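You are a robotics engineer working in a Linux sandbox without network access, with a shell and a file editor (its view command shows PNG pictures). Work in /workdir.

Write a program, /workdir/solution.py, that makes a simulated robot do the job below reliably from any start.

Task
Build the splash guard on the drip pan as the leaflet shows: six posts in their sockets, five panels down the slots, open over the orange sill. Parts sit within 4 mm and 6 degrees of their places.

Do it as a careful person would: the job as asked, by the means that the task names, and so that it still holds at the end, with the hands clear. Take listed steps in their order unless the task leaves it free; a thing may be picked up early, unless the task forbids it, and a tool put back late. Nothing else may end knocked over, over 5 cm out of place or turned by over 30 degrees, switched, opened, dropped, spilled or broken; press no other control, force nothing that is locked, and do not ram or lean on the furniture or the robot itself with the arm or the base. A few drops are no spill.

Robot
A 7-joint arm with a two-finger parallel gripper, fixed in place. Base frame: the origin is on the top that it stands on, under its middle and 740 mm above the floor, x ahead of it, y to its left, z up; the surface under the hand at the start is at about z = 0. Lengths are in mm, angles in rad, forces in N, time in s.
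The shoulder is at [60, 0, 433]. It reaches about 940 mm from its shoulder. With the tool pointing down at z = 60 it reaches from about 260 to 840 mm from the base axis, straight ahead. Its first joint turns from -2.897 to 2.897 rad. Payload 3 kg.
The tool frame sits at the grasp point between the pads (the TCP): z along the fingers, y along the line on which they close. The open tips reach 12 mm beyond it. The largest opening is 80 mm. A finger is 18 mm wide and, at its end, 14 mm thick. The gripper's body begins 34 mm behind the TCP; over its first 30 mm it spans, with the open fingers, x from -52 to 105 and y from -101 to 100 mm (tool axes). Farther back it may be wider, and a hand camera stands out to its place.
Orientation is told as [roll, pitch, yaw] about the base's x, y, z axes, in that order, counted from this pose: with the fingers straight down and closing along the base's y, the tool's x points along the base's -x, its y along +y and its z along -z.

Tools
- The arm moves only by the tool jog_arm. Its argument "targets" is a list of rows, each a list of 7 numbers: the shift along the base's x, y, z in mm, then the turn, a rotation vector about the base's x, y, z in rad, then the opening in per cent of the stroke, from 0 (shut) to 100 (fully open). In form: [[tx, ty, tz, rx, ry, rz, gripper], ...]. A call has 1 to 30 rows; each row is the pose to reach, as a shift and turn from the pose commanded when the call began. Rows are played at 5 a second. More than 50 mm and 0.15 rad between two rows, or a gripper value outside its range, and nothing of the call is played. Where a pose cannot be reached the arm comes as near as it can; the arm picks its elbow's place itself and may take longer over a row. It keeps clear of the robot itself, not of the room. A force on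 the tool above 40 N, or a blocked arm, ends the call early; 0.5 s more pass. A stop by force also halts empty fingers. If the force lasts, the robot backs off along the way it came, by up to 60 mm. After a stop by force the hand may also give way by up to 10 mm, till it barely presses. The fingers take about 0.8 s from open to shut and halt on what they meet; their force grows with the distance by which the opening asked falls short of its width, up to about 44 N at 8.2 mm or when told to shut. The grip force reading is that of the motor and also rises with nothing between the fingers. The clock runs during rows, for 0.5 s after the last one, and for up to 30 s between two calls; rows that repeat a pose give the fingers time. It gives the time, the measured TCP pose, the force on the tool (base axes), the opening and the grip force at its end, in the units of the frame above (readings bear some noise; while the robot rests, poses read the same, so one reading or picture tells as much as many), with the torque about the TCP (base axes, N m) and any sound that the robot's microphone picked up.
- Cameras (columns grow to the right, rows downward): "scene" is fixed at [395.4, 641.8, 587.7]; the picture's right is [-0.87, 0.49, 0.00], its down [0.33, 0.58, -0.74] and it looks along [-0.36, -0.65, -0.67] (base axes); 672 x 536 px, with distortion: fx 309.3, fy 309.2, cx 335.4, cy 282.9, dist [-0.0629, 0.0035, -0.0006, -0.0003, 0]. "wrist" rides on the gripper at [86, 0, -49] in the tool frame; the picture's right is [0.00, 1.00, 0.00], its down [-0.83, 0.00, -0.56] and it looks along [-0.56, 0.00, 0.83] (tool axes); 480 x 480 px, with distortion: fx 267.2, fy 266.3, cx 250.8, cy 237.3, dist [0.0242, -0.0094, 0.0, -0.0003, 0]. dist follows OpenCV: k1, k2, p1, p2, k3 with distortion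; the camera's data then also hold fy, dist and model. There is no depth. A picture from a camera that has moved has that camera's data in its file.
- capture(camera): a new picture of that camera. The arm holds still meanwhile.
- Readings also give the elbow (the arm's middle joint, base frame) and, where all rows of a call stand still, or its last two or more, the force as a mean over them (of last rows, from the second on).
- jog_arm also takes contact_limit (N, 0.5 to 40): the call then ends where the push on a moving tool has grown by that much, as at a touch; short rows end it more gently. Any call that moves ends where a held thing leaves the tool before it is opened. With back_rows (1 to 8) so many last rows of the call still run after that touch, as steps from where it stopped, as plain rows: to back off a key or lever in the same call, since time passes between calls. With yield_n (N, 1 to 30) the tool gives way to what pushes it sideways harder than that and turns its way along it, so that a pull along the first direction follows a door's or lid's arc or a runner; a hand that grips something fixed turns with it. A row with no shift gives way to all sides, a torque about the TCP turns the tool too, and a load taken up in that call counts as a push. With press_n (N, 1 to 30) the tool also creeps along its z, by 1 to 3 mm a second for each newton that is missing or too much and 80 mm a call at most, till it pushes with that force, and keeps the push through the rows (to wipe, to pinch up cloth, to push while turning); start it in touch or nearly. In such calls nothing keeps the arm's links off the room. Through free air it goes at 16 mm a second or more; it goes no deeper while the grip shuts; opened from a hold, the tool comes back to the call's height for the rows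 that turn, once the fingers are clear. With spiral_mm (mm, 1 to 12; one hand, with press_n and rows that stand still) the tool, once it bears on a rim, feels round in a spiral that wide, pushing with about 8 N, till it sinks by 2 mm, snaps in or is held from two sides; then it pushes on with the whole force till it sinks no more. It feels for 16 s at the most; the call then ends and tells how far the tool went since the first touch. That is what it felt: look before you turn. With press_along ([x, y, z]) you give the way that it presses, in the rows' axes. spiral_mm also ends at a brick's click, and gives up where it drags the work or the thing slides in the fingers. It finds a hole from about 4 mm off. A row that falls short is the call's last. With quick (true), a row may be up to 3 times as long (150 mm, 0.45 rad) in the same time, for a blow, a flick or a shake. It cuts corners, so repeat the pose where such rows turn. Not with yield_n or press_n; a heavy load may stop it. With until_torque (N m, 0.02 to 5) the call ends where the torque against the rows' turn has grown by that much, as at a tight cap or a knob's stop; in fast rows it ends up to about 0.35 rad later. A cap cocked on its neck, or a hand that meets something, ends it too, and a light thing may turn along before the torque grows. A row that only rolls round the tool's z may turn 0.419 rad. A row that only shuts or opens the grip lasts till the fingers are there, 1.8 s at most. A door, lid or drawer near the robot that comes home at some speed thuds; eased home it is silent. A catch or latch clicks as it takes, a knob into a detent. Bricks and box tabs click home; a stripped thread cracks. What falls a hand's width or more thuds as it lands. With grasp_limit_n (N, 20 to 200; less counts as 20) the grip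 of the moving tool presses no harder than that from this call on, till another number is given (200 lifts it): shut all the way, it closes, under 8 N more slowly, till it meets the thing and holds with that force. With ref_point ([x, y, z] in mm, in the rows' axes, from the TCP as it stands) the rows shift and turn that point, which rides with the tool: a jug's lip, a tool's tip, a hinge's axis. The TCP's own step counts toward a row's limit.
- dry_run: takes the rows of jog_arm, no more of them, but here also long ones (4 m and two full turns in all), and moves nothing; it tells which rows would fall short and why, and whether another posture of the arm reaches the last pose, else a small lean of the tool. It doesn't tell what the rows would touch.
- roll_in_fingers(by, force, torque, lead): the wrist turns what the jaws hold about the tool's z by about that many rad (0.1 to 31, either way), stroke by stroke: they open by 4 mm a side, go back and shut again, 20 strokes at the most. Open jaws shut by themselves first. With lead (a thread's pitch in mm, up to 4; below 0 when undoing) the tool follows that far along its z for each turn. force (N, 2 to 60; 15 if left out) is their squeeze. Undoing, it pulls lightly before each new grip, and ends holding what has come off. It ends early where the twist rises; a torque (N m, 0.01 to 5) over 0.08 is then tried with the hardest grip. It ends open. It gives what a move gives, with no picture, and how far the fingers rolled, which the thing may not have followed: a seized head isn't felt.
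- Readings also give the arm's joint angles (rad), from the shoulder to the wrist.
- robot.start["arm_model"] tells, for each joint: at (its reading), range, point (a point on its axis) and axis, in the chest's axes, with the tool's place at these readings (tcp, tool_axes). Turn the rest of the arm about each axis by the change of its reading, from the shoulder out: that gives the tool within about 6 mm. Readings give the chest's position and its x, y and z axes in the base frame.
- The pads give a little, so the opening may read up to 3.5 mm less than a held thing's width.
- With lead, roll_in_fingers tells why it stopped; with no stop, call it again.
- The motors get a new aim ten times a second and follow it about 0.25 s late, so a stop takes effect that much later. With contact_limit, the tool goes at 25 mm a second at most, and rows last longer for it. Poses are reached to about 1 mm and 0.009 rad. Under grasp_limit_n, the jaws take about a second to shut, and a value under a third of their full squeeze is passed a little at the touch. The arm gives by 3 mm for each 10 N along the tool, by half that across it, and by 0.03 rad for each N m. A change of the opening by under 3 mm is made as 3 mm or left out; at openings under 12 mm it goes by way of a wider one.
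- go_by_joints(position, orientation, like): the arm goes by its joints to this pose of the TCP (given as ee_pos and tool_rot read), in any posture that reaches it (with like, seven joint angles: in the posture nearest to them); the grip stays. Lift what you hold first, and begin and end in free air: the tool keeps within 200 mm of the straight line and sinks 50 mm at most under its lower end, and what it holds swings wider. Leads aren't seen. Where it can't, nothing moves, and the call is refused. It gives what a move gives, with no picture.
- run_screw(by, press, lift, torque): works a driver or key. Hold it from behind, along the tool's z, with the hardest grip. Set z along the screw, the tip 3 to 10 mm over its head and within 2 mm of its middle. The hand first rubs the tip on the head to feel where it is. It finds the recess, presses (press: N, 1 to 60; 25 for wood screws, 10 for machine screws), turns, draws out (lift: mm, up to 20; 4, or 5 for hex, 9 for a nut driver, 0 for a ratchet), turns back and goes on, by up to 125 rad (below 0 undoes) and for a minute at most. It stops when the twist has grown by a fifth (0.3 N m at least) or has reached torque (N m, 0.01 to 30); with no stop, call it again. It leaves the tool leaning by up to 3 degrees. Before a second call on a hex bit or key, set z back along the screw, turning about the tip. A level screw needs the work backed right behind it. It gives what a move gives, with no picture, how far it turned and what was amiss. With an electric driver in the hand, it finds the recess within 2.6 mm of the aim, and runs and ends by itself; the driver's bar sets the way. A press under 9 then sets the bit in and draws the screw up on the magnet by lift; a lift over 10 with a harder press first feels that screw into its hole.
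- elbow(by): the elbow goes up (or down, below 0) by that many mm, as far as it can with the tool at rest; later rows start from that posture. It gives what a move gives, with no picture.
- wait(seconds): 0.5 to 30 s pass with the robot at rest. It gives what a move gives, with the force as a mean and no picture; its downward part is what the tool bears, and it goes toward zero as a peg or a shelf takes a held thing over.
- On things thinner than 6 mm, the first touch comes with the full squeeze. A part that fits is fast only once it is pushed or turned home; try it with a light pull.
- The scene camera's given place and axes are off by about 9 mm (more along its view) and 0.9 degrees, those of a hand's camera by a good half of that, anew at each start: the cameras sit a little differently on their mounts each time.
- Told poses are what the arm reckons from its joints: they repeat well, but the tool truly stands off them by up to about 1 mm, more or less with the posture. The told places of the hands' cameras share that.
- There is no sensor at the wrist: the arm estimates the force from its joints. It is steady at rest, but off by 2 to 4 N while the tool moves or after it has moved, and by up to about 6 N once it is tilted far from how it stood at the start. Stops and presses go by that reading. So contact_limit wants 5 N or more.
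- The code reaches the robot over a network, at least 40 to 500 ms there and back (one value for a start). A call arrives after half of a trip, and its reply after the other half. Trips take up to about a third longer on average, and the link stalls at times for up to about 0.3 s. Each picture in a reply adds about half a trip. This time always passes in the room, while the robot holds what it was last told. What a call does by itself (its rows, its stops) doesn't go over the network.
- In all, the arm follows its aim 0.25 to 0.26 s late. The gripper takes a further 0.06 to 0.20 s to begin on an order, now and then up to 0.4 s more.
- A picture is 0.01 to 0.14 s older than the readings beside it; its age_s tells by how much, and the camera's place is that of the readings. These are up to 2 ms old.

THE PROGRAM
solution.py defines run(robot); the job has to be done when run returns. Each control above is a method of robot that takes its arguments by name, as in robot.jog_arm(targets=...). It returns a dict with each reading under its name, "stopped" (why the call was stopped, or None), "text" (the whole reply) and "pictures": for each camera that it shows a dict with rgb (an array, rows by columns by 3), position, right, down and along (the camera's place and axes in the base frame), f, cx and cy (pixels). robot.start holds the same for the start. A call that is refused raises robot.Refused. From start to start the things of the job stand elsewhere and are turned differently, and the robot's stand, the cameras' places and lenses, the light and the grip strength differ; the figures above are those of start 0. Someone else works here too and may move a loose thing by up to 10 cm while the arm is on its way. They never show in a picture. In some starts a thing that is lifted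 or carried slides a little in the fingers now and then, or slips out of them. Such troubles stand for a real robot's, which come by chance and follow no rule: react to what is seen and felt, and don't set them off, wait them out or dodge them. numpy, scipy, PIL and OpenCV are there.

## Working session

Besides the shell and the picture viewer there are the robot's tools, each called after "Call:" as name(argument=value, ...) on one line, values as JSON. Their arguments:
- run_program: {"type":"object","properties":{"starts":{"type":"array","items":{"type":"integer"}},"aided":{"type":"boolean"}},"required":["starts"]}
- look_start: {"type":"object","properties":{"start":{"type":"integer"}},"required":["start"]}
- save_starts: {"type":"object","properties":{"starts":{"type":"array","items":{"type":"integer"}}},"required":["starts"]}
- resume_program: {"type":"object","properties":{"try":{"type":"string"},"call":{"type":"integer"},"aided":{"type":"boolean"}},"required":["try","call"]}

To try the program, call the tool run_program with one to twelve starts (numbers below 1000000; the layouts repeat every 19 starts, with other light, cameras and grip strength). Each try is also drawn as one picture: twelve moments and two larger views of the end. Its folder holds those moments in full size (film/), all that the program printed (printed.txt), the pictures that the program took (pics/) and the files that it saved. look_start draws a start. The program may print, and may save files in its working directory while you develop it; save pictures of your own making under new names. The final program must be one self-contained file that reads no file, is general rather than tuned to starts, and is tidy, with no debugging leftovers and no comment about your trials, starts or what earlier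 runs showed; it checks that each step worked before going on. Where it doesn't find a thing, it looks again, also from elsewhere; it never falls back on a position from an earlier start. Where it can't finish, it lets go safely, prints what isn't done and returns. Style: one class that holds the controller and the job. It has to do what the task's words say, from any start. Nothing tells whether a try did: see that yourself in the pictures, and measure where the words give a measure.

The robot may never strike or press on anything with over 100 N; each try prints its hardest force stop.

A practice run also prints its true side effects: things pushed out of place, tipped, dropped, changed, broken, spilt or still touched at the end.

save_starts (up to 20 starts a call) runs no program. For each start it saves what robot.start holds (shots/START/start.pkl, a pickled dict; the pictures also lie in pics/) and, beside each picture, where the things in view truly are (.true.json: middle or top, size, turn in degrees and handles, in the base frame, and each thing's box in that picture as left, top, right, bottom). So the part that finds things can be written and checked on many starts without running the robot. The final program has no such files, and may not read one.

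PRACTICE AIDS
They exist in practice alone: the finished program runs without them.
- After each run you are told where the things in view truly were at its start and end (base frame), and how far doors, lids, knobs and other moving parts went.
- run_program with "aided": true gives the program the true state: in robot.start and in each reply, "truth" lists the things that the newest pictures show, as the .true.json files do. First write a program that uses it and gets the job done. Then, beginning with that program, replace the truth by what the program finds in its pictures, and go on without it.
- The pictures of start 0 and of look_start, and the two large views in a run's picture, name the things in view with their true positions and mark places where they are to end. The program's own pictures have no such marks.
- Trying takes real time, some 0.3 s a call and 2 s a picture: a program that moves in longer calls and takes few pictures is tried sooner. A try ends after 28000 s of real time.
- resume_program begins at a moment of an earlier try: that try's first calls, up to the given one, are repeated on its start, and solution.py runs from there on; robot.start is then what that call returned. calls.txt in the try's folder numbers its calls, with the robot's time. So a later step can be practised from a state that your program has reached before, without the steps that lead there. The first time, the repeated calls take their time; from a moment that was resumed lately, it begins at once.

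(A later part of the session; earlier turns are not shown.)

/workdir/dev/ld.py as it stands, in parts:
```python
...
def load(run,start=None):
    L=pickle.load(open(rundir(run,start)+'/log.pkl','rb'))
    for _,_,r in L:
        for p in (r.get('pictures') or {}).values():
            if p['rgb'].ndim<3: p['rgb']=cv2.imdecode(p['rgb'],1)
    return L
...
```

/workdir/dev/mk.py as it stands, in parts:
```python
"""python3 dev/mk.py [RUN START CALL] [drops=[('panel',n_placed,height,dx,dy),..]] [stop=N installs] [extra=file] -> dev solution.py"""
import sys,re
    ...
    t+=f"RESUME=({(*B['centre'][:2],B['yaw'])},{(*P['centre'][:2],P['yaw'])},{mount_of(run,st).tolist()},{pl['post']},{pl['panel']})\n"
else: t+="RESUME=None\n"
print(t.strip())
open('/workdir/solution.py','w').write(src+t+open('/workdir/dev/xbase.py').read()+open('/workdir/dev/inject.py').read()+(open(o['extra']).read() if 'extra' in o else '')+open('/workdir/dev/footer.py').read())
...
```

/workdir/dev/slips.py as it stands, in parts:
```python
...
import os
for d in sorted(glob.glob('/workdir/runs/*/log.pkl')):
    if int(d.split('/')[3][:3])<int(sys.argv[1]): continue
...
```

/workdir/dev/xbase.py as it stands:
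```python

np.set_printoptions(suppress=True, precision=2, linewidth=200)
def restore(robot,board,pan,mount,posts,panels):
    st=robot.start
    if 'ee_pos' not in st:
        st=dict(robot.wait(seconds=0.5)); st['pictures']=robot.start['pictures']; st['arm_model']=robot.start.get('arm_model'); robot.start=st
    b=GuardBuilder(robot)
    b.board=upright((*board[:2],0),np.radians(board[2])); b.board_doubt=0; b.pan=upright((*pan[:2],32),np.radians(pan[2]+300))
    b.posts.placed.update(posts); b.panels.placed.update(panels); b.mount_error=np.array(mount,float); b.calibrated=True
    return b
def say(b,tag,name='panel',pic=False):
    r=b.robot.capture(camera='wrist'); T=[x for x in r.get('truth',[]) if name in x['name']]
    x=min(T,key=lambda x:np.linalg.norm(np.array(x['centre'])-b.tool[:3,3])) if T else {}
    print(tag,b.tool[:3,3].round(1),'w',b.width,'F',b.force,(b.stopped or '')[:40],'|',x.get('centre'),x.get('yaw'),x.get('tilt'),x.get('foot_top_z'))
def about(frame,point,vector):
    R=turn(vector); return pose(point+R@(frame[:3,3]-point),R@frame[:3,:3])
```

```bash
cd /workdir && cat src/*.py > solution.py && sed -n 140,300p runs/066_start1024/calls.txt | awk '{printf "%s:%s:%s ", $1,$2,substr($4,1,3)}'; echo; cat dev/mont.py; ls runs/066_start1024/pics/*.png | sed 's/.*\///; s/_wrist.png//' | tr '\n' ' '
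```

```text
140:216.7:jog 141:216.9:cap 142:220.0:go_ 143:220.2:dry 144:222.3:jog 145:222.4:cap 146:224.8:jog 147:230.3:jog 148:232.0:jog 149:234.1:jog 150:234.3:cap 151:238.7:go_ 152:238.8:dry 153:240.3:jog 154:240.5:cap 155:242.3:jog 156:244.7:jog 157:246.3:jog 158:248.2:jog 159:248.4:cap 160:250.5:go_ 161:251.8:jog 162:252.7:jog 163:255.1:go_ 164:255.3:cap 165:259.1:go_ 166:259.3:cap 167:263.8:go_ 168:264.0:cap 169:268.4:go_ 170:268.6:dry 171:270.3:jog 172:270.5:cap 173:272.3:jog 174:274.8:jog 175:276.3:jog 176:278.2:jog 177:278.4:cap 178:281.0:go_ 179:283.8:go_ 180:284.0:dry 181:285.3:jog 182:285.4:cap 183:287.8:jog 184:293.5:jog 185:294.8:jog 186:296.9:jog 187:297.1:cap 188:301.1:go_ 189:303.4:go_ 190:303.6:dry 191:305.1:jog 192:305.2:cap 193:307.3:jog 194:309.6:jog 195:311.1:jog 196:313.2:jog 197:313.4:cap 198:316.6:go_ 199:316.8:dry 200:318.1:jog 201:318.3:cap 202:320.6:jog 203:326.1:jog 204:327.8:jog 205:329.9:jog 206:330.1:cap 207:334.9:go_ 208:335.1:dry 209:336.6:jog 210:336.8:cap 211:338.9:jog 212:341.2:jog 213:342.7:jog 214:344.9:jog 215:345.0:cap 216:348.3:go_ 217:350.1:go_ 218:350.3:dry 219:352.4:jog 220:352.6:cap 221:355.0:jog 222:360.7:jog 223:362.0:jog 224:364.1:jog 225:364.3:cap 226:367.1:go_ 227:368.7:go_ 228:368.9:cap 229:373.5:go_ 230:373.7:cap 231:377.4:go_ 232:377.6:cap 233:379.7:go_ 234:379.9:cap 235:381.9:go_ 236:384.1:go_ 237:384.2:cap 238:393.7:go_ 239:397.3:go_ 240:397.4:cap 241:400.0:go_ 242:400.2:cap 243:402.7:go_ 244:402.9:cap 245:431.6:go_ 246:433.6:go_ 247:435.5:go_ 248:437.7:go_ 249:437.9:dry 250:439.6:jog 251:442.2:jog 252:443.4:jog 253:449.7:jog 254:451.6:jog 255:456.3:go_ 256:456.5:cap 257:461.1:go_ 258:461.3:cap 259:463.2:go_ 260:463.4:cap 261:466.1:go_ 262:466.3:cap 263:470.5:go_ 264:470.7:cap 265:480.4:go_ 266:480.6:cap 267:483.2:go_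 268:483.4:cap 269:487.4:go_ 270:487.6:cap 271:515.8:go_ 272:518.0:go_ 273:518.2:cap 274:522.1:go_ 275:524.2:go_ 276:526.6:go_ 277:528.8:go_ 278:531.0:go_ 279:533.4:go_ 280:535.4:go_ 281:535.5:dry 282:537.4:jog 283:540.2:jog 284:543.3:jog 285:546.6:jog 286:547.5:jog 287:548.7:jog 288:550.9:jog 289:552.0:jog 290:553.4:go_ 291:553.6:dry 292:555.5:jog 293:558.2:jog 294:559.4:jog 295:560.5:jog 296:563.0:jog 297:565.1:jog 298:568.0:go_ 299:570.5:go_ 300:570.6:cap 
import sys,numpy as np,cv2
def mont(ims,cols,out,scale=1):
    ims=[cv2.resize(i,None,fx=scale,fy=scale,interpolation=cv2.INTER_CUBIC if scale>1 else cv2.INTER_AREA) for i in ims]
    h=max(i.shape[0] for i in ims); w=max(i.shape[1] for i in ims)
    rows=(len(ims)+cols-1)//cols
    M=np.zeros((rows*h,cols*w,3),np.uint8)
    for k,i in enumerate(ims): M[k//cols*h:k//cols*h+i.shape[0],k%cols*w:k%cols*w+i.shape[1]]=i
    cv2.imwrite(out,M)
if __name__=='__main__':
    mont([cv2.imread(f) for f in sys.argv[4:]],int(sys.argv[2]),sys.argv[1],float(sys.argv[3]))
000_scene.png 000 001 002_scene.png 004 007 009 011 014 016 020 025 031 036 042 047 053 058 064 069 075 080 086 092 098 103 109 114 120 126 131 137 143 147 153 157 162 168 173 179 183 189 194 196 199 203 209 214 220 225 231 235 241 245 251 256 262 265 267 269 271 275 278 280 282 296 298 300 302 304 307 309 311 315 343 346 348 350 352 354 356 358 360 370 372 374 377 379 381 383 385 387 389 391 394 402 404 406 409 411 413 415 417 420 422 424 426 435 437 439 442 444 447 449 451 453 455 457 459 468 470 472 476 478 480 482 484 486 488 490 492 501 503 506 509 511 513 515 517 519 521 523 525 534 536 539 542 544 546 548 550 552 554 556 558 567 569 572 575 577 579 581 583 585 587 589 591 601 603 606 609 611 613 615 617 619 621 623 625 634 636 638 642 644 646 648 650 652 654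 656 658 666 668 670 
```

```bash
cd /workdir && P=runs/066_start1024/pics && python3 dev/mont.py /tmp/m.png 4 0.8 $P/189_wrist.png $P/194_wrist.png $P/199_wrist.png $P/280_wrist.png $P/282_wrist.png $P/296_wrist.png $P/311_wrist.png $P/343_wrist.png
```

```text
(no output)
```

View /tmp/m.png

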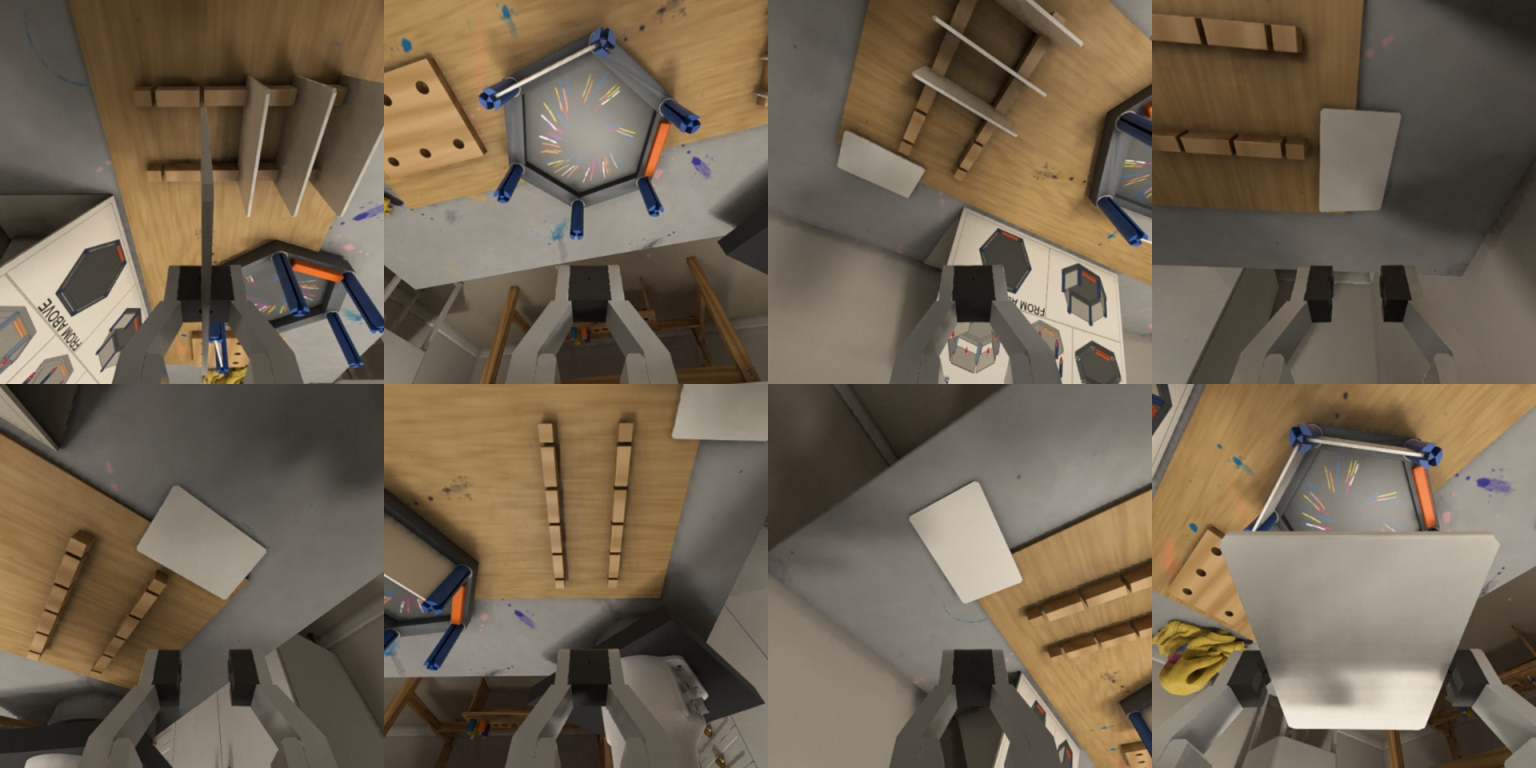

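```bash
cd /workdir && P=runs/066_start1024/pics && python3 dev/mont.py /tmp/m.png 3 1 $P/315_wrist.png $P/343_wrist.png $P/346_wrist.png && cat $P/343_wrist.json; echo; cat $P/315_wrist.json; echo; sed -n 270,305p runs/066_start1024/calls.txt | tr '\n' ';'; ls runs/066_start1024/film
```

```text
{"position": [479.1, 44.1, 371.6], "right": [-1.0, 0.001, 0.0014], "down": [0.0016, 0.8285, 0.56], "along": [-0.0006, 0.56, -0.8285], "f": 267.2, "cx": 250.8, "cy": 237.3, "fy": 266.3, "dist": [0.0242, -0.0094, 0.0, -0.0003, 0], "model": "radial", "age_s": 0.1}
{"position": [395.8, 174.1, 302.0], "right": [-0.9902, -0.1399, 0.0045], "down": [-0.1131, 0.8192, 0.5623], "along": [-0.0824, 0.5563, -0.8268], "f": 267.2, "cx": 250.8, "cy": 237.3, "fy": 266.3, "dist": [0.0242, -0.0094, 0.0, -0.0003, 0], "model": "radial", "age_s": 0.094}
270 487.6 s capture;271 515.8 s go_by_joints;272 518.0 s go_by_joints;273 518.2 s capture;274 522.1 s go_by_joints;275 524.2 s go_by_joints;276 526.6 s go_by_joints;277 528.8 s go_by_joints;278 531.0 s go_by_joints;279 533.4 s go_by_joints;280 535.4 s go_by_joints;281 535.5 s dry_run;282 537.4 s jog_arm;283 540.2 s jog_arm;284 543.3 s jog_arm;285 546.6 s jog_arm;286 547.5 s jog_arm;287 548.7 s jog_arm;288 550.9 s jog_arm;289 552.0 s jog_arm;290 553.4 s go_by_joints;291 553.6 s dry_run;292 555.5 s jog_arm;293 558.2 s jog_arm;294 559.4 s jog_arm;295 560.5 s jog_arm;296 563.0 s jog_arm;297 565.1 s jog_arm;298 568.0 s go_by_joints;299 570.5 s go_by_joints;300 570.6 s capture;301 573.4 s go_by_joints;302 573.6 s capture;303 576.3 s go_by_joints;304 576.5 s capture;305 578.0 s go_by_joints;00_0s.png
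01_33s.png
02_72s.png
03_113s.png
04_170s.png
05_234s.png
06_294s.png
07_432s.png
08_605s.png
09_748s.png
10_879s.png
11_1018s.png
```

View /tmp/m.png

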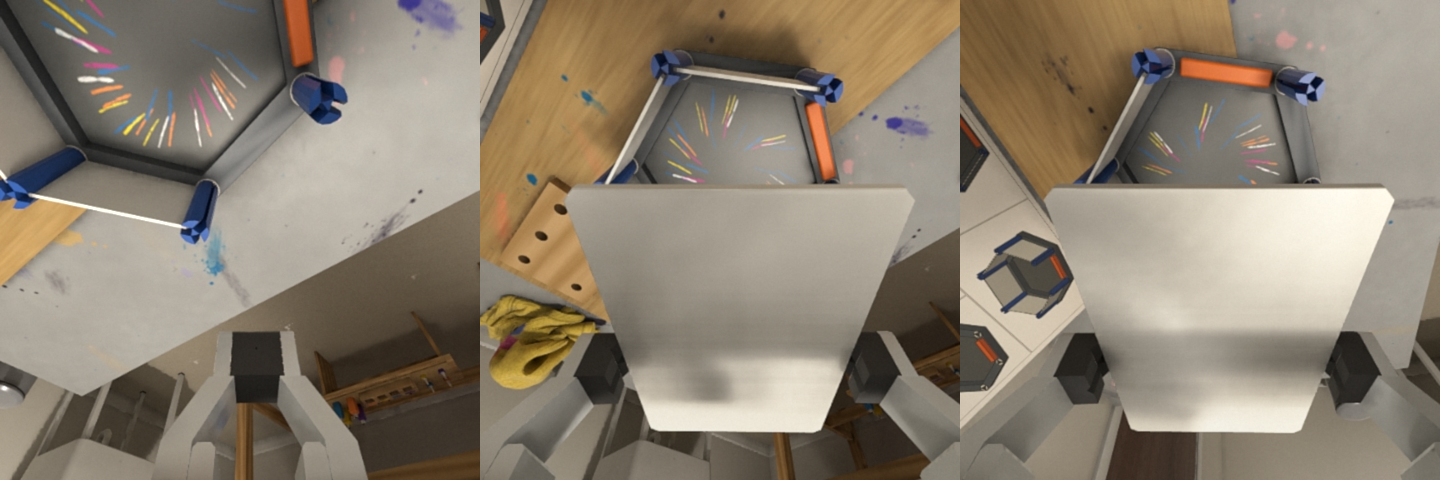

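```bash
cd /workdir && grep '^mount' runs/067_start1024/printed.txt && python3 - <<'E'
import re
s=open('dev/mk.py').read()
s=s.replace('else: t+="RESUME=None\\n"','else: t+=f"RESUME={o.get(\'resume\')}\\n"')
open('dev/mk.py','w').write(s)
E
M=$(grep '^mount' runs/067_start1024/printed.txt | sed 's/^mount \(\[[^]]*\]\).*/\1/'); echo "python3 dev/mk.py \"resume=((529,83,-135),(480,174,-67),$M,[0,1,2,3,4,5],[0,1,2,3])\" \"\$@\"" > dev/r1024.sh; sh dev/r1024.sh; grep -v '^  #' runs/067_start1024/printed.txt | grep install
```

```text
mount [-2.0674, -2.1598, -2.0706, -0.0024, -0.0008, 0.0051] [479.65 174.03  32.  ] -127.03425288529667
DROPS=[]
STOP=99
RESUME=((529,83,-135),(480,174,-67),[-2.0674, -2.1598, -2.0706, -0.0024, -0.0008, 0.0051],[0,1,2,3,4,5],[0,1,2,3])
install@35 == post 1
install@53 == post 2
install@71 == post 0
install@90 == post 3
install@109 == post 5
install@128 == post 4
install@150 == panel 1
install@169 == panel 0
install@188 == panel 2
install@207 == panel 3
install@225 == panel 4
```

Call:
resume_program(try="066_start1024", call=256, aided=true)

```text
start 1024: the program ran to its end; ended at 1314 s after 378 calls; force stops 1, the hardest at 43 N; side effects: none; picture: runs/068_start1024/film.png
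truly, at the start (base frame, mm): hexagonal drip pan middle [479.0, 174.0, 27.0], turned -67.0 degrees; slotted corner post middle [755.0, 380.0, 60.0], turned -135.0 degrees; slotted corner post middle [709.0, 334.0, 60.0], turned -110.0 degrees; slotted corner post middle [663.0, 288.0, 60.0], turned -85.0 degrees; slotted corner post middle [819.0, 317.0, 60.0], turned -60.0 degrees; slotted corner post middle [773.0, 271.0, 60.0], turned -35.0 degrees; slotted corner post middle [727.0, 225.0, 60.0], turned -10.0 degrees; guard panel middle [246.0, -58.0, 48.0], turned -135.0 degrees; guard panel middle [280.0, -92.0, 48.0], turned -135.0 degrees; guard panel middle [314.0, -126.0, 48.0], turned -135.0 degrees; guard panel middle [348.0, -160.0, 48.0], turned -135.0 degrees; guard panel middle [382.0, -194.0, 48.0], turned -135.0 degrees; splash guard kit board middle [529.0, 83.0, 14.0], turned -135.0 degrees
truly, at the end (base frame, mm): hexagonal drip pan middle [478.0, 175.0, 27.0], turned -67.0 degrees; slotted corner post middle [344.0, 191.0, 66.0], turned 53.0 degrees; slotted corner post middle [397.0, 67.0, 66.0], turned 113.0 degrees; slotted corner post middle [531.0, 50.0, 66.0], turned 173.0 degrees; slotted corner post middle [425.0, 299.0, 66.0], turned -127.0 degrees; slotted corner post middle [559.0, 283.0, 66.0], turned -67.0 degrees; slotted corner post middle [612.0, 158.0, 66.0], turned -7.0 degrees; guard panel middle [494.0, 291.0, 72.0], turned -7.0 degrees; guard panel middle [586.0, 221.0, 72.0], turned -67.0 degrees; guard panel middle [464.0, 58.0, 72.0], turned -7.0 degrees; guard panel middle [384.0, 244.0, 72.0], turned 53.0 degrees; guard panel middle [572.0, 104.0, 72.0], turned -127.0 degrees; splash guard kit board middle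 [529.0, 83.0, 14.0], turned -135.0 degrees; splash guard leaflet middle [718.0, -106.0, 133.0], turned -135.0 degrees
```

```bash
cd /workdir && grep -v '^  #' runs/068_start1024/printed.txt | cut -c1-220 | grep -v '^ *$'
```

```text
find_pan@3 [-1.6, 0.0, 0.0] [0.0, 0.0, 0.0]
inspect@3 {0, 1, 2, 3, 4, 5} {0, 1, 2, 3}
survey_rack@9 []
search_fallen@19 n=3 ([294.0, -339.7, 9.1], [-3.2, 5.6, -137.9]) mark 0.71 truth ([294.0, -341.0, 7.0], 90, -137.0)
search_fallen@27 n=3 ([294.8, -340.9, 7.4], [-0.2, -4.0, 42.8]) mark 0.97 truth ([294.0, -341.0, 7.0], 90, -137.0)
sight_corners@30 3:[-1.3, -1.2] 4:[-1.1, -1.6] 5:[-1.0, -1.4]
Setback: the hand falls short of its aim.
set_down@54 w=80.1
put_back@54 done
ODD 64 ['heard: thud']
find_pan@65 [-1.3, -0.0, 0.0] [0.0, 0.0, -0.1]
inspect@65 {0, 1, 2, 3, 4, 5} {0, 1, 2, 3}
survey_rack@70 []
search_fallen@76 n=3 ([293.5, -123.6, 20.5], [6.8, 3.7, 131.3]) mark 0.45 truth ([449.0, 141.0, 25.0], 95, -57.0)
search_fallen@84 n=3 ([220.1, -59.5, 46.7], [-38.6, 22.3, 70.8]) mark 0.46 truth ([449.0, 141.0, 25.0], 95, -57.0)
search_fallen@133 n=3 ([293.1, -124.3, 21.2], [-6.1, -3.4, -48.3]) mark 0.44 truth ([449.0, 141.0, 25.0], 95, -57.0)
search_fallen@143 n=3 ([293.8, -123.9, 27.2], [0.4, 5.4, 133.9]) mark 0.36 truth ([449.0, 141.0, 25.0], 95, -57.0)
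search_fallen@150 n=3 ([450.1, 140.4, 28.1], [2.7, 6.5, 122.5]) mark 0.99 truth ([449.0, 141.0, 25.0], 95, -57.0)
search_fallen@156 n=3 ([449.5, 142.4, 26.0], [5.0, 6.5, 123.5]) mark 0.98 truth ([449.0, 141.0, 25.0], 95, -57.0)
drag@164 w=0.0
survey_rack@170 []
search_fallen@176 n=3 ([453.2, 149.5, 18.2], [0.1, -1.9, -58.8]) mark 0.99 truth ([453.0, 149.0, 16.0], 90, -59.0)
search_fallen@183 n=3 ([452.6, 149.3, 17.6], [0.3, 1.6, 121.5]) mark 0.99 truth ([453.0, 149.0, 16.0], 90, -59.0)
drag@190 w=0.0
survey_rack@195 []
search_fallen@201 n=3 ([460.0, 165.5, 18.5], [-2.5, -1.8, -60.0]) mark 0.98 truth ([459.0, 165.0, 16.0], 90, -59.0)
search_fallen@207 n=3 ([458.9, 165.9, 16.5], [1.4, 1.6, 120.7]) mark 0.98 truth ([459.0, 165.0, 16.0], 90, -59.0)
sight_corners@209 3:[-1.1, -0.7] 4:[-1.1, -1.3] 5:[-0.9, -1.4]
Setback: the panel is not in the fingers.
find_pan@220 [-1.8, -0.5, 0.0] [0.0, 0.0, 0.0]
inspect@220 {0, 1, 2, 3, 4, 5} {0, 1, 2, 3}
survey_rack@225 []
search_fallen@231 n=3 ([430.8, 153.7, 16.3], [1.1, -0.3, 114.9]) mark 0.99 truth ([430.0, 153.0, 16.0], 90, -65.0)
search_fallen@237 n=3 ([430.9, 153.1, 17.5], [-0.5, 0.5, 115.5]) mark 0.99 truth ([430.0, 153.0, 16.0], 90, -65.0)
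drag@243 w=0.0
survey_rack@247 []
search_fallen@253 n=3 ([454.7, 157.6, 16.8], [-1.3, -0.2, -66.3]) mark 0.99 truth ([455.0, 157.0, 16.0], 90, -65.0)
search_fallen@259 n=3 ([454.9, 157.8, 16.0], [0.1, -0.3, 113.4]) mark 0.99 truth ([455.0, 157.0, 16.0], 90, -65.0)
drag@266 w=0.0
survey_rack@270 []
search_fallen@276 n=3 ([465.0, 183.3, 16.7], [-0.9, -1.1, 115.3]) mark 0.99 truth ([464.0, 184.0, 16.0], 90, -65.0)
search_fallen@282 n=3 ([464.3, 183.7, 17.2], [-0.3, -0.8, -66.4]) mark 0.99 truth ([464.0, 184.0, 16.0], 90, -65.0)
drag@289 w=59.4
survey_rack@294 []
search_fallen@300 n=3 ([474.8, 184.6, 17.4], [0.3, 1.2, 53.8]) mark 0.99 truth ([474.0, 184.0, 16.0], 90, -128.0)
search_fallen@306 n=3 ([474.0, 184.5, 16.9], [-2.3, -1.0, 52.3]) mark 0.99 truth ([474.0, 184.0, 16.0], 90, -128.0)
sight_corners@308 4:[-0.5, -1.5] 5:[-0.4, -1.4]
deepen@327 w=78.9
fit_held@328 top [-0.2, 0.2, -1.4] low [-0.1, 0.2, -1.3] share 0.75 tilt -27 x 0
pinch@328 w=78.9
fit_held@333 top [0.0, 0.2, -0.0] low [0.1, 0.2, -0.2] share 0.77 tilt -11 x 0
insert@335 proud 41.6
lower@344 press 1.4
install@346 == panel 4
find_pan@348 [-1.1, -1.5, 0.0] [0.0, 0.0, -0.0]
inspect@348 {0, 1, 2, 3, 4, 5} {0, 1, 2, 3, 4}
The splash guard is built.
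cpu 278
```

```bash
cd /workdir && grep -E '^  #(3[0-9]|4[0-9]|5[0-7]|6[3-4]|21[0-9]|31[0-9]|32[0-9]|33[0-9]) ' runs/068_start1024/printed.txt | cut -c1-200; python3 - <<'E'
exec(open('/workdir/dev/ld.py').read())
L=load(68,1024)
for n in range(38,55):
    name,kw,r=L[n]
    if name=='jog_arm': print(n,np.round(kw['targets'][-1],2),len(kw['targets']),r['tool_rot'],[ (x['centre'],x['tilt']) for x in r.get('truth') or [] if 'panel' in x['name'] and x['tilt']>5])
print(L[45][2]['text'])
E
```

```text
  #30 capture {'camera': 'wrist'}
  #31 go_ t=542.5 p=[419.5, 163.5, 275.0] F=[0.4, 1.6, -0.6] w=0.0 q=[0.87, -0.18, -0.49, 2.72, 0.06, 0.6, -1.16] dq=0.02 
  #32 go_ t=544.5 p=[429.8, 55.4, 299.0] F=[1.2, 1.7, -0.4] w=0.0 q=[0.21, -0.3, -0.11, 2.78, 0.22, 0.67, -1.37] dq=0.00 
  #33 go_ t=546.5 p=[404.7, -57.5, 306.7] F=[2.3, 2.5, -0.4] w=0.0 q=[-0.45, -0.41, 0.26, 2.84, 0.38, 0.74, -1.57] dq=0.03 
  #34 go_ t=548.5 p=[333.9, -159.4, 286.9] F=[1.9, 1.3, 0.2] w=0.0 q=[-1.09, -0.5, 0.62, 2.9, 0.52, 0.79, -1.75] dq=0.07 
  #35 go_ t=550.4 p=[252.2, -209.2, 189.1] F=[1.1, 1.5, -0.3] w=0.0 q=[-1.72, -0.08, 0.96, 2.87, -0.07, 0.63, -1.6] dq=0.11 
  #36 go_ t=552.6 p=[284.2, -241.2, 190.9] F=[0.1, 1.5, -0.5] w=0.0 q=[-2.54, 0.35, 1.5, 2.84, -0.64, 0.49, -1.45] dq=0.03 
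  #37 go_ t=554.3 p=[299.1, -347.8, 158.3] F=[0.9, 1.5, 0.7] w=0.0 q=[-2.32, 0.83, 1.17, 2.46, -1.09, 0.84, -1.02] dq=0.05 
  #38 dry_run every row is in reach
  #39 jog t=556.4 p=[298.8, -347.8, 38.9] F=[0.6, 1.8, 1.3] w=79.5 q=[-2.06, 1.03, 0.82, 2.3, -1.35, 0.7, -0.9] 
  #40 jog t=559.1 p=[299.2, -347.5, 20.3] F=[1.1, 0.5, 2.0] w=79.5 q=[-2.04, 1.08, 0.78, 2.27, -1.39, 0.7, -0.88] 
  #41 jog t=562.2 p=[289.6, -336.2, 19.8] F=[2.1, -3.0, 16.4] w=79.5 q=[-2.06, 1.05, 0.74, 2.34, -1.6, 0.58, -0.74] 
  #42 jog t=565.3 p=[286.2, -331.9, 13.2] F=[10.7, -10.0, 16.5] w=79.8 q=[-2.06, 1.06, 0.72, 2.34, -1.66, 0.55, -0.69] 
  #43 jog t=566.2 p=[285.9, -331.5, 13.2] F=[10.0, -8.7, 16.4] w=79.8 q=[-2.06, 1.06, 0.72, 2.34, -1.66, 0.55, -0.69] 
  #44 jog t=567.5 p=[285.3, -330.6, 13.3] F=[5.8, -7.2, 16.7] w=78.9 q=[-2.06, 1.05, 0.71, 2.34, -1.66, 0.55, -0.69] 
  #45 jog t=569.6 p=[297.7, -346.0, 153.1] F=[0.6, -0.1, -1.3] w=79.2 q=[-2.3, 0.8, 1.14, 2.47, -1.09, 0.78, -1.02] 
  #46 jog t=570.7 p=[298.1, -345.6, 215.6] F=[0.3, 1.6, -0.7] w=79.2 q=[-2.48, 0.74, 1.38, 2.51, -0.93, 0.88, -1.1] 
  #47 go_ t=572.2 p=[285.6, -330.1, 148.7] F=[1.4, -0.3, -0.1] w=79.2 q=[-2.31, 0.68, 1.07, 2.58, -1.19, 0.56, -0.96] dq=0.01 
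  #48 dry_run every row is in reach
  #49 jog t=574.3 p=[285.7, -330.6, 43.3] F=[0.1, 0.0, 0.3] w=79.2 q=[-2.04, 0.93, 0.72, 2.4, -1.56, 0.49, -0.72] 
  #50 jog t=576.9 p=[285.8, -330.7, 13.4] F=[0.6, 1.9, 1.6] w=79.2 q=[-1.98, 1.0, 0.65, 2.34, -1.63, 0.47, -0.68] stopped in row 9: the force on the tool changed by as much a
  #51 jog t=578.2 p=[285.9, -330.8, 13.4] F=[-0.8, 0.6, 0.5] w=79.2 q=[-1.98, 1.0, 0.65, 2.34, -1.62, 0.47, -0.68] stopped in row 2: the force on the tool changed by as much a
  #52 jog t=579.2 p=[285.9, -330.7, 13.4] F=[-0.8, 0.6, 0.1] w=80.1 q=[-1.98, 1.0, 0.65, 2.34, -1.62, 0.47, -0.68] 
  #53 jog t=581.8 p=[288.5, -338.4, 46.7] F=[0.9, 1.6, -1.8] w=80.1 q=[-2.0, 0.96, 0.8, 2.32, -1.17, 0.75, -1.0] 
  #54 jog t=583.9 p=[289.1, -337.8, 182.6] F=[0.0, 0.5, -1.2] w=80.1 q=[-2.32, 0.7, 1.22, 2.47, -0.85, 0.9, -1.16] 
  #55 go_ t=586.7 p=[331.9, -138.0, 278.9] F=[1.0, -0.8, -1.6] w=80.1 q=[-2.67, 0.72, 2.04, 2.85, -0.71, 0.99, 0.09] dq=0.05 
  #56 go_ t=589.7 p=[502.7, 136.3, 323.3] F=[0.7, -0.6, -1.0] w=80.1 q=[-1.53, 0.33, 1.83, 2.46, -0.45, 0.82, -1.46] dq=0.06 
  #57 capture {'camera': 'wrist'}
  #63 capture {'camera': 'wrist'}
  #64 go_ t=601.0 p=[474.0, 122.5, 323.3] F=[-0.7, 1.2, -0.4] w=80.1 q=[0.16, -0.18, 0.13, 2.58, 0.04, 0.74, -1.84] dq=0.00 
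  #210 go_ t=961.9 p=[465.7, 170.7, 153.4] F=[1.5, 0.2, 0.9] w=0.0 q=[0.47, 0.32, -0.07, 2.5, 0.01, 0.44, 1.43] dq=0.03 
  #211 dry_run every row is in reach
  #212 jog t=964.0 p=[465.7, 169.8, 46.0] F=[0.9, 0.1, 0.0] w=79.8 q=[0.45, 0.65, -0.04, 2.39, 0.04, 0.22, 1.41] 
  #213 jog t=966.5 p=[465.3, 169.5, 32.8] F=[0.1, 0.1, 1.3] w=79.8 q=[0.45, 0.69, -0.04, 2.38, 0.05, 0.2, 1.41] stopped in row 9: the force on the tool changed by as much a
  #214 jog t=969.6 p=[452.2, 162.6, 28.8] F=[3.6, 1.1, 5.9] w=79.8 q=[0.41, 0.7, -0.0, 2.47, 0.06, -0.02, 1.38] 
  #215 jog t=971.9 p=[447.5, 159.5, 28.6] F=[4.2, 2.9, 9.6] w=79.8 q=[0.41, 0.7, -0.0, 2.49, 0.06, -0.03, 1.38] 
  #216 jog t=973.7 p=[445.7, 158.0, 28.5] F=[4.4, 2.8, 20.0] w=79.5 q=[0.4, 0.7, 0.0, 2.49, 0.06, -0.04, 1.38] 
  #217 jog t=975.4 p=[444.5, 156.8, 29.0] F=[-2.4, -1.6, 21.5] w=0.0 q=[0.39, 0.7, 0.01, 2.51, 0.06, -0.07, 1.38] 
  #218 jog t=977.3 p=[442.7, 156.3, 211.2] F=[2.0, 1.4, 0.1] w=0.0 q=[0.46, 0.07, -0.07, 2.69, 0.02, 0.38, 1.41] 
  #219 go_ t=978.8 p=[457.6, 212.2, 323.7] F=[0.6, -0.4, -1.9] w=0.0 q=[0.51, -0.13, -0.02, 2.52, -0.0, 0.74, 1.54] dq=0.02 
  #310 dry_run every row is in reach
  #311 jog t=1248.9 p=[479.7, 180.0, 46.0] F=[1.6, -0.1, -0.5] w=79.5 q=[0.31, 0.66, 0.09, 2.37, 0.27, 0.18, -0.79] 
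  #312 jog t=1251.4 p=[480.2, 179.8, 32.5] F=[1.5, -0.4, 0.4] w=79.5 q=[0.31, 0.71, 0.09, 2.34, 0.26, 0.16, -0.79] stopped in row 9: the force on the tool changed by as much a
  #313 jog t=1254.5 p=[467.6, 190.7, 28.7] F=[1.0, -1.8, 6.2] w=79.5 q=[0.49, 0.72, 0.0, 2.39, 0.27, 0.04, -0.7] 
  #314 jog t=1256.8 p=[463.0, 194.3, 28.5] F=[2.3, -0.7, 9.5] w=79.5 q=[0.49, 0.72, 0.01, 2.4, 0.27, 0.03, -0.69] 
  #315 jog t=1258.9 p=[461.6, 194.0, 26.9] F=[1.2, -0.4, 0.3] w=79.8 q=[0.49, 0.72, 0.0, 2.4, 0.27, 0.03, -0.69] stopped in row 5: the force on the tool passed its limit at 
  #316 jog t=1260.2 p=[461.8, 194.6, 26.9] F=[1.2, 0.2, -0.4] w=78.9 q=[0.5, 0.72, 0.0, 2.4, 0.27, 0.03, -0.68] 
  #317 jog t=1262.1 p=[480.3, 180.2, 153.2] F=[0.5, 0.4, -1.9] w=78.9 q=[0.38, 0.34, 0.02, 2.48, 0.26, 0.4, -0.75] 
  #318 go_ t=1264.0 p=[569.5, 89.4, 197.8] F=[0.3, 0.8, -0.9] w=78.9 q=[0.56, 0.35, -0.37, 2.33, 0.36, 0.5, -1.11] dq=0.04 
  #319 go_ t=1266.3 p=[349.2, -161.7, 146.7] F=[1.5, 1.6, -0.6] w=78.9 q=[0.73, 0.39, -0.94, 2.79, 1.21, 0.33, -2.15] dq=0.05 
  #320 dry_run every row is in reach
  #321 jog t=1268.2 p=[349.6, -161.5, 69.5] F=[0.5, 0.9, -0.8] w=78.9 q=[0.48, 0.69, -0.64, 2.61, 1.69, 0.39, -2.52] 
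  #322 jog t=1270.8 p=[349.6, -161.6, 40.4] F=[0.8, 0.5, -0.3] w=78.9 q=[0.45, 0.79, -0.59, 2.54, 1.8, 0.42, -2.6] stopped in row 9: the force on the tool changed by as much a
  #323 jog t=1271.9 p=[349.6, -161.6, 40.3] F=[0.1, 0.8, -0.1] w=78.9 q=[0.45, 0.79, -0.59, 2.54, 1.8, 0.42, -2.59] stopped in row 2: the force on the tool changed by as much a
  #324 jog t=1273.0 p=[349.6, -161.7, 40.3] F=[0.2, 0.8, 0.3] w=80.1 q=[0.45, 0.79, -0.59, 2.54, 1.8, 0.42, -2.59] 
  #325 jog t=1275.5 p=[349.7, -161.3, 31.2] F=[2.1, 0.2, 0.3] w=80.1 q=[0.44, 0.82, -0.57, 2.52, 1.83, 0.43, -2.62] 
  #326 jog t=1277.3 p=[349.6, -161.3, 31.2] F=[1.9, 0.2, 0.5] w=78.9 q=[0.44, 0.82, -0.57, 2.52, 1.83, 0.43, -2.62] 
  #327 jog t=1279.2 p=[349.5, -161.7, 137.8] F=[0.8, -0.3, -1.9] w=78.9 q=[0.63, 0.4, -0.84, 2.77, 1.26, 0.31, -2.2] 
  #328 capture {'camera': 'wrist'}
  #329 go_ t=1282.6 p=[488.5, 219.8, 229.8] F=[0.0, -1.2, -1.6] w=78.9 q=[1.66, 0.56, -1.04, 2.28, -0.0, 0.86, -1.98] dq=0.02 
  #330 go_ t=1285.0 p=[387.1, 244.3, 238.4] F=[-1.0, 1.5, 0.4] w=78.9 q=[1.86, 0.58, -0.67, 2.47, -1.15, 1.32, -1.88] dq=0.05 
  #331 dry_run every row is in reach
  #332 jog t=1286.8 p=[386.8, 244.3, 178.5] F=[-1.2, 1.8, 0.9] w=78.9 q=[1.79, 0.76, -0.58, 2.38, -1.1, 1.25, -1.81] 
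  #333 capture {'camera': 'wrist'}
  #334 jog t=1288.8 p=[386.8, 244.0, 163.6] F=[-0.8, 1.2, 0.7] w=78.9 q=[1.77, 0.81, -0.55, 2.36, -1.09, 1.24, -1.8] 
  #335 jog t=1292.1 p=[386.4, 244.2, 113.4] F=[-2.0, 2.2, 1.6] w=78.9 q=[1.73, 0.96, -0.5, 2.26, -1.04, 1.2, -1.76] 
  #336 jog t=1293.2 p=[386.2, 244.2, 113.4] F=[-0.9, 1.3, -0.8] w=80.1 q=[1.74, 0.96, -0.5, 2.27, -1.05, 1.2, -1.75] 
  #337 jog t=1295.7 p=[359.4, 264.5, 121.6] F=[0.2, 1.0, -0.3] w=80.1 q=[1.72, 0.77, -0.49, 2.36, -1.05, 1.07, -1.8] 
  #338 jog t=1297.6 p=[359.2, 264.1, 238.4] F=[-0.3, 2.5, 0.0] w=80.1 q=[1.81, 0.38, -0.61, 2.52, -1.12, 1.24, -1.95] 
  #339 jog t=1299.5 p=[359.2, 264.1, 238.2] F=[-0.4, 2.5, -0.1] w=0.0 q=[1.81, 0.38, -0.61, 2.52, -1.12, 1.24, -1.95] 
39 [  -0.06   -0.06 -119.7    -0.      0.      0.    100.  ] 6 [0.124, -0.093, 0.745] [([294.0, -341.0, 7.0], 90)]
40 [  0.32   0.3  -18.98   0.     0.     0.   100.  ] 10 [0.124, -0.093, 0.745] [([294.0, -341.0, 7.0], 90)]
41 [-10.99  12.66  -6.21  -0.09  -0.08  -0.01 100.  ] 12 [0.016, -0.087, 0.749] [([289.0, -336.0, 8.0], 89)]
42 [ -6.08   6.73  -7.44  -0.01  -0.01  -0.   100.  ] 12 [-0.007, -0.086, 0.75] [([285.0, -332.0, 7.0], 90)]
43 [  0.   0.   0.   0.   0.   0. 100.] 1 [-0.007, -0.086, 0.75] [([285.0, -332.0, 7.0], 90)]
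44 [0. 0. 0. 0. 0. 0. 0.] 2 [-0.007, -0.086, 0.75] [([284.0, -332.0, 7.0], 90)]
45 [ 15.39 -18.13 146.39   0.09   0.08   0.01   0.  ] 7 [0.108, -0.089, 0.751] [([296.0, -346.0, 147.0], 97)]
46 [ 0.   0.  61.9  0.   0.   0.   0. ] 2 [0.108, -0.089, 0.751] [([296.0, -346.0, 209.0], 97)]
49 [   0.      0.   -105.37    0.      0.      0.      0.  ] 6 [-0.009, -0.086, 0.752] [([285.0, -331.0, 37.0], 90)]
50 [  0.   0. -35.   0.   0.   0.   0.] 9 [-0.007, -0.086, 0.752] [([285.0, -331.0, 7.0], 90)]
51 [ 0.   0.  -5.1  0.   0.   0.   0. ] 2 [-0.007, -0.086, 0.752] [([285.0, -331.0, 7.0], 90)]
52 [  0.   0.   0.   0.   0.   0. 100.] 2 [-0.007, -0.086, 0.752] [([285.0, -331.0, 7.0], 90)]
53 [  3.56  -8.11  34.15   0.17   0.16   0.02 100.  ] 9 [0.232, -0.087, 0.75] [([286.0, -338.0, 40.0], 103)]
54 [  0.     0.   135.37   0.     0.     0.   100.  ] 7 [0.232, -0.087, 0.75] [([287.0, -338.0, 176.0], 103)]
time: 569.6
ee_pos: [297.7, -346.0, 153.1]
tool_rot: [0.108, -0.089, 0.751]
wrist_force: [0.6, -0.1, -1.3]
mean force: [0.51, 0.42, -1.0]
ft_torque: [0.01, 0.05, 0.16]
gripper_width: 79.2
grip_force: 36.0
joint angles: [-2.297, 0.801, 1.136, 2.473, -1.087, 0.785, -1.025]
elbow: [-51.1, -236.9, 627.9]
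joints allow a turn about the tool's z of: [4.538, -2.618]
chest position: [0.0, -0.0, 432.9]
chest axes: [[1.0, 0.0, 0.0], [0.0, 1.0, 0.0], [0.0, 0.0, 1.0]]
```

```bash
cd /workdir && cat > dev/t_aim.py <<'E'
exec(open('/workdir/dev/ld.py').read())
import collections,re,os
C=collections.Counter(); keys=collections.Counter()
for d in sorted(glob.glob('/workdir/runs/*/log.pkl')):
    try: L=pickle.load(open(d,'rb'))
    except Exception: continue
    for n,(name,kw,r) in enumerate(L):
        if name=='jog_arm':
            if r['stopped']: C[re.sub(r'[\d.]+','N',r['stopped'])]+=1
            for k in r: keys[k]+=1
for k,v in C.most_common(): print(v,k[:330])
print(keys)
E
python3 dev/t_aim.py
```

```text
Traceback (most recent call last):
  File "/workdir/dev/t_aim.py", line 7, in <module>
    for n,(name,kw,r) in enumerate(L):
          ^^^^^^^^^^^
ValueError: not enough values to unpack (expected 3, got 2)
```

```bash
cd /workdir && sed -i 's/    for n,(name,kw,r) in enumerate(L):/    if len(L[0])!=3: continue\n    for n,(name,kw,r) in enumerate(L):/' dev/t_aim.py && python3 dev/t_aim.py
```

```text
666 stopped in row N: the force on the tool changed by as much as was asked; the commanded pose now lies on the row's line, as far along as the tool got
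12 stopped in row N: the held thing left the tool; the commanded pose is now the measured one
6 stopped in row N: the force on the tool passed its limit at N N (the readings are from after the stop); the commanded pose is now the measured one
2 stopped in row N: it sank and bears again, or is held from two sides; the commanded pose is now the measured one
1 stopped in row N: the arm was blocked (upper arm on something outside); the commanded pose is now the measured one
1 stopped in row N: the arm was blocked (forearm on something outside); the commanded pose is now the measured one
Counter({'stopped': 7752, 'text': 7752, 'time': 7752, 'ee_pos': 7752, 'tool_rot': 7752, 'wrist_force': 7752, 'ft_torque': 7752, 'gripper_width': 7752, 'grip_force': 7752, 'joint angles': 7752, 'elbow': 7752, "joints allow a turn about the tool's z of": 7752, 'chest position': 7752, 'chest axes': 7752, 'truth': 7752, 'pictures': 7752, 'mean force': 6522, 'stopped in row 7': 316, 'stops so far': 260, 'stopped in row 24': 173, 'stopped in row 2': 56, 'stopped in row 9': 32, 'stopped in row 5': 24, 'stopped in row 3': 21, 'stopped in row 22': 18, 'stopped in row 4': 17, 'the tool went since the first touch': 13, 'heard': 11, 'out of reach, approached as far as the arm can': 9, 'stopped in row 8': 7, 'hardest press of base, trunk or arm so far': 6, 'stopped in row 6': 4, 'stopped in row 10': 4, 'stopped in row 11': 4, 'stopped in row 23': 3, 'stopped in row 18': 2, 'stopped in row 1': 2, 'stopped in row 12': 2, 'stopped in row 17': 2, 'the forearm leant on something, up to 30 N': 1, 'the forearm leant on something, up to 9 N': 1, 'the forearm leant on something, up to 16 N': 1, 'the forearm leant on something, up to 10 N': 1, 'stopped in row 20': 1, 'the upper arm leant on something, up to 369 N':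 1, 'the forearm leant on something, up to 27 N': 1, 'the wrist leant on something, up to 23 N': 1})
```

```bash
cd /workdir && cat > dev/t_aim.py <<'E'
exec(open('/workdir/dev/ld.py').read())
import collections,re,os
for d in sorted(glob.glob('/workdir/runs/*/log.pkl')):
    try: L=pickle.load(open(d,'rb'))
    except Exception: continue
    if len(L[0])!=3: continue
    for n,(name,kw,r) in enumerate(L):
        for key in ('out of reach, approached as far as the arm can','the tool went since the first touch'):
          if name=='jog_arm' and key in r:
            nxt=[m for m in range(n+1,min(n+3,len(L))) if 'ee_pos' in L[m][2]]
            x=''
            if nxt and L[nxt[0]][0]=='jog_arm' and not L[nxt[0]][2]['stopped']:
                m=nxt[0]; x=np.array(L[m][2]['ee_pos'])-r['ee_pos']-np.array(L[m][1]['targets'][-1][:3])
            print(d.split('/')[3],n,key[:12],str(r[key])[:130],'| next move off by',x)
E
python3 dev/t_aim.py
```

```text
054_start111 36 the tool wen [2.1, 4.3, -16.4] | next move off by [ 0.   0.  -0.1]
055_start118 218 the tool wen [0.1, 0.2, -14.5] | next move off by [ 0.   0.  -0.1]
055_start119 160 the tool wen [1.3, 6.1, -1.5] | next move off by [-1.4 -0.1 -3.7]
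055_start119 490 out of reach row 3 (row 3: joint 4 at its end (1 is at the shoulder); short by 26.0 mm and 0.0 rad) | next move off by 
055_start119 505 out of reach row 3 (row 3: joint 4 at its end (1 is at the shoulder); short by 23.0 mm and 0.0 rad) | next move off by 
055_start119 536 out of reach row 3 (row 3: joint 4 at its end (1 is at the shoulder); short by 23.0 mm and 0.0 rad) | next move off by 
055_start119 551 out of reach row 3 (row 3: joint 4 at its end (1 is at the shoulder); short by 23.0 mm and 0.0 rad) | next move off by 
055_start119 580 out of reach row 3 (row 3: joint 4 at its end (1 is at the shoulder); short by 23.0 mm and 0.0 rad) | next move off by 
055_start119 595 out of reach row 3 (row 3: joint 4 at its end (1 is at the shoulder); short by 23.0 mm and 0.0 rad) | next move off by 
055_start119 626 out of reach row 3 (row 3: joint 4 at its end (1 is at the shoulder); short by 23.0 mm and 0.0 rad) | next move off by 
055_start119 641 out of reach row 3 (row 3: joint 4 at its end (1 is at the shoulder); short by 23.0 mm and 0.0 rad) | next move off by 
056_start128 269 out of reach row 2 (row 2: joint 4 at its end (1 is at the shoulder); short by 6.0 mm and 0.0 rad) | next move off by 
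060_start138 96 the tool wen [2.0, 5.4, -0.6] | next move off by [ 1.3  0.1 -1.7]
060_start138 107 the tool wen [1.5, 5.2, -0.5] | next move off by [ 1.6 -0.1 -2.3]
060_start138 118 the tool wen [0.7, 5.7, -0.6] | next move off by [ 1.4 -0.2 -1.5]
060_start138 131 the tool wen [1.6, 5.8, -0.6] | next move off by [ 1.1  0.  -2.4]
060_start138 148 the tool wen [0.9, 6.3, -0.5] | next move off by [ 0.6 -0.3 -2.1]
060_start138 161 the tool wen [2.1, 5.7, -0.5] | next move off by [ 0.6 -0.1 -2. ]
060_start138 172 the tool wen [-4.1, 4.6, 0.0] | next move off by [-0.1  0.4 -2.1]
060_start138 183 the tool wen [-5.6, -0.8, 0.3] | next move off by [-0.5  1.7 -2.4]
060_start138 254 the tool wen [1.7, 6.2, -0.1] | next move off by [ 1.5  0.9 -2.9]
060_start138 261 the tool wen [1.5, 5.5, -0.1] | next move off by 
```

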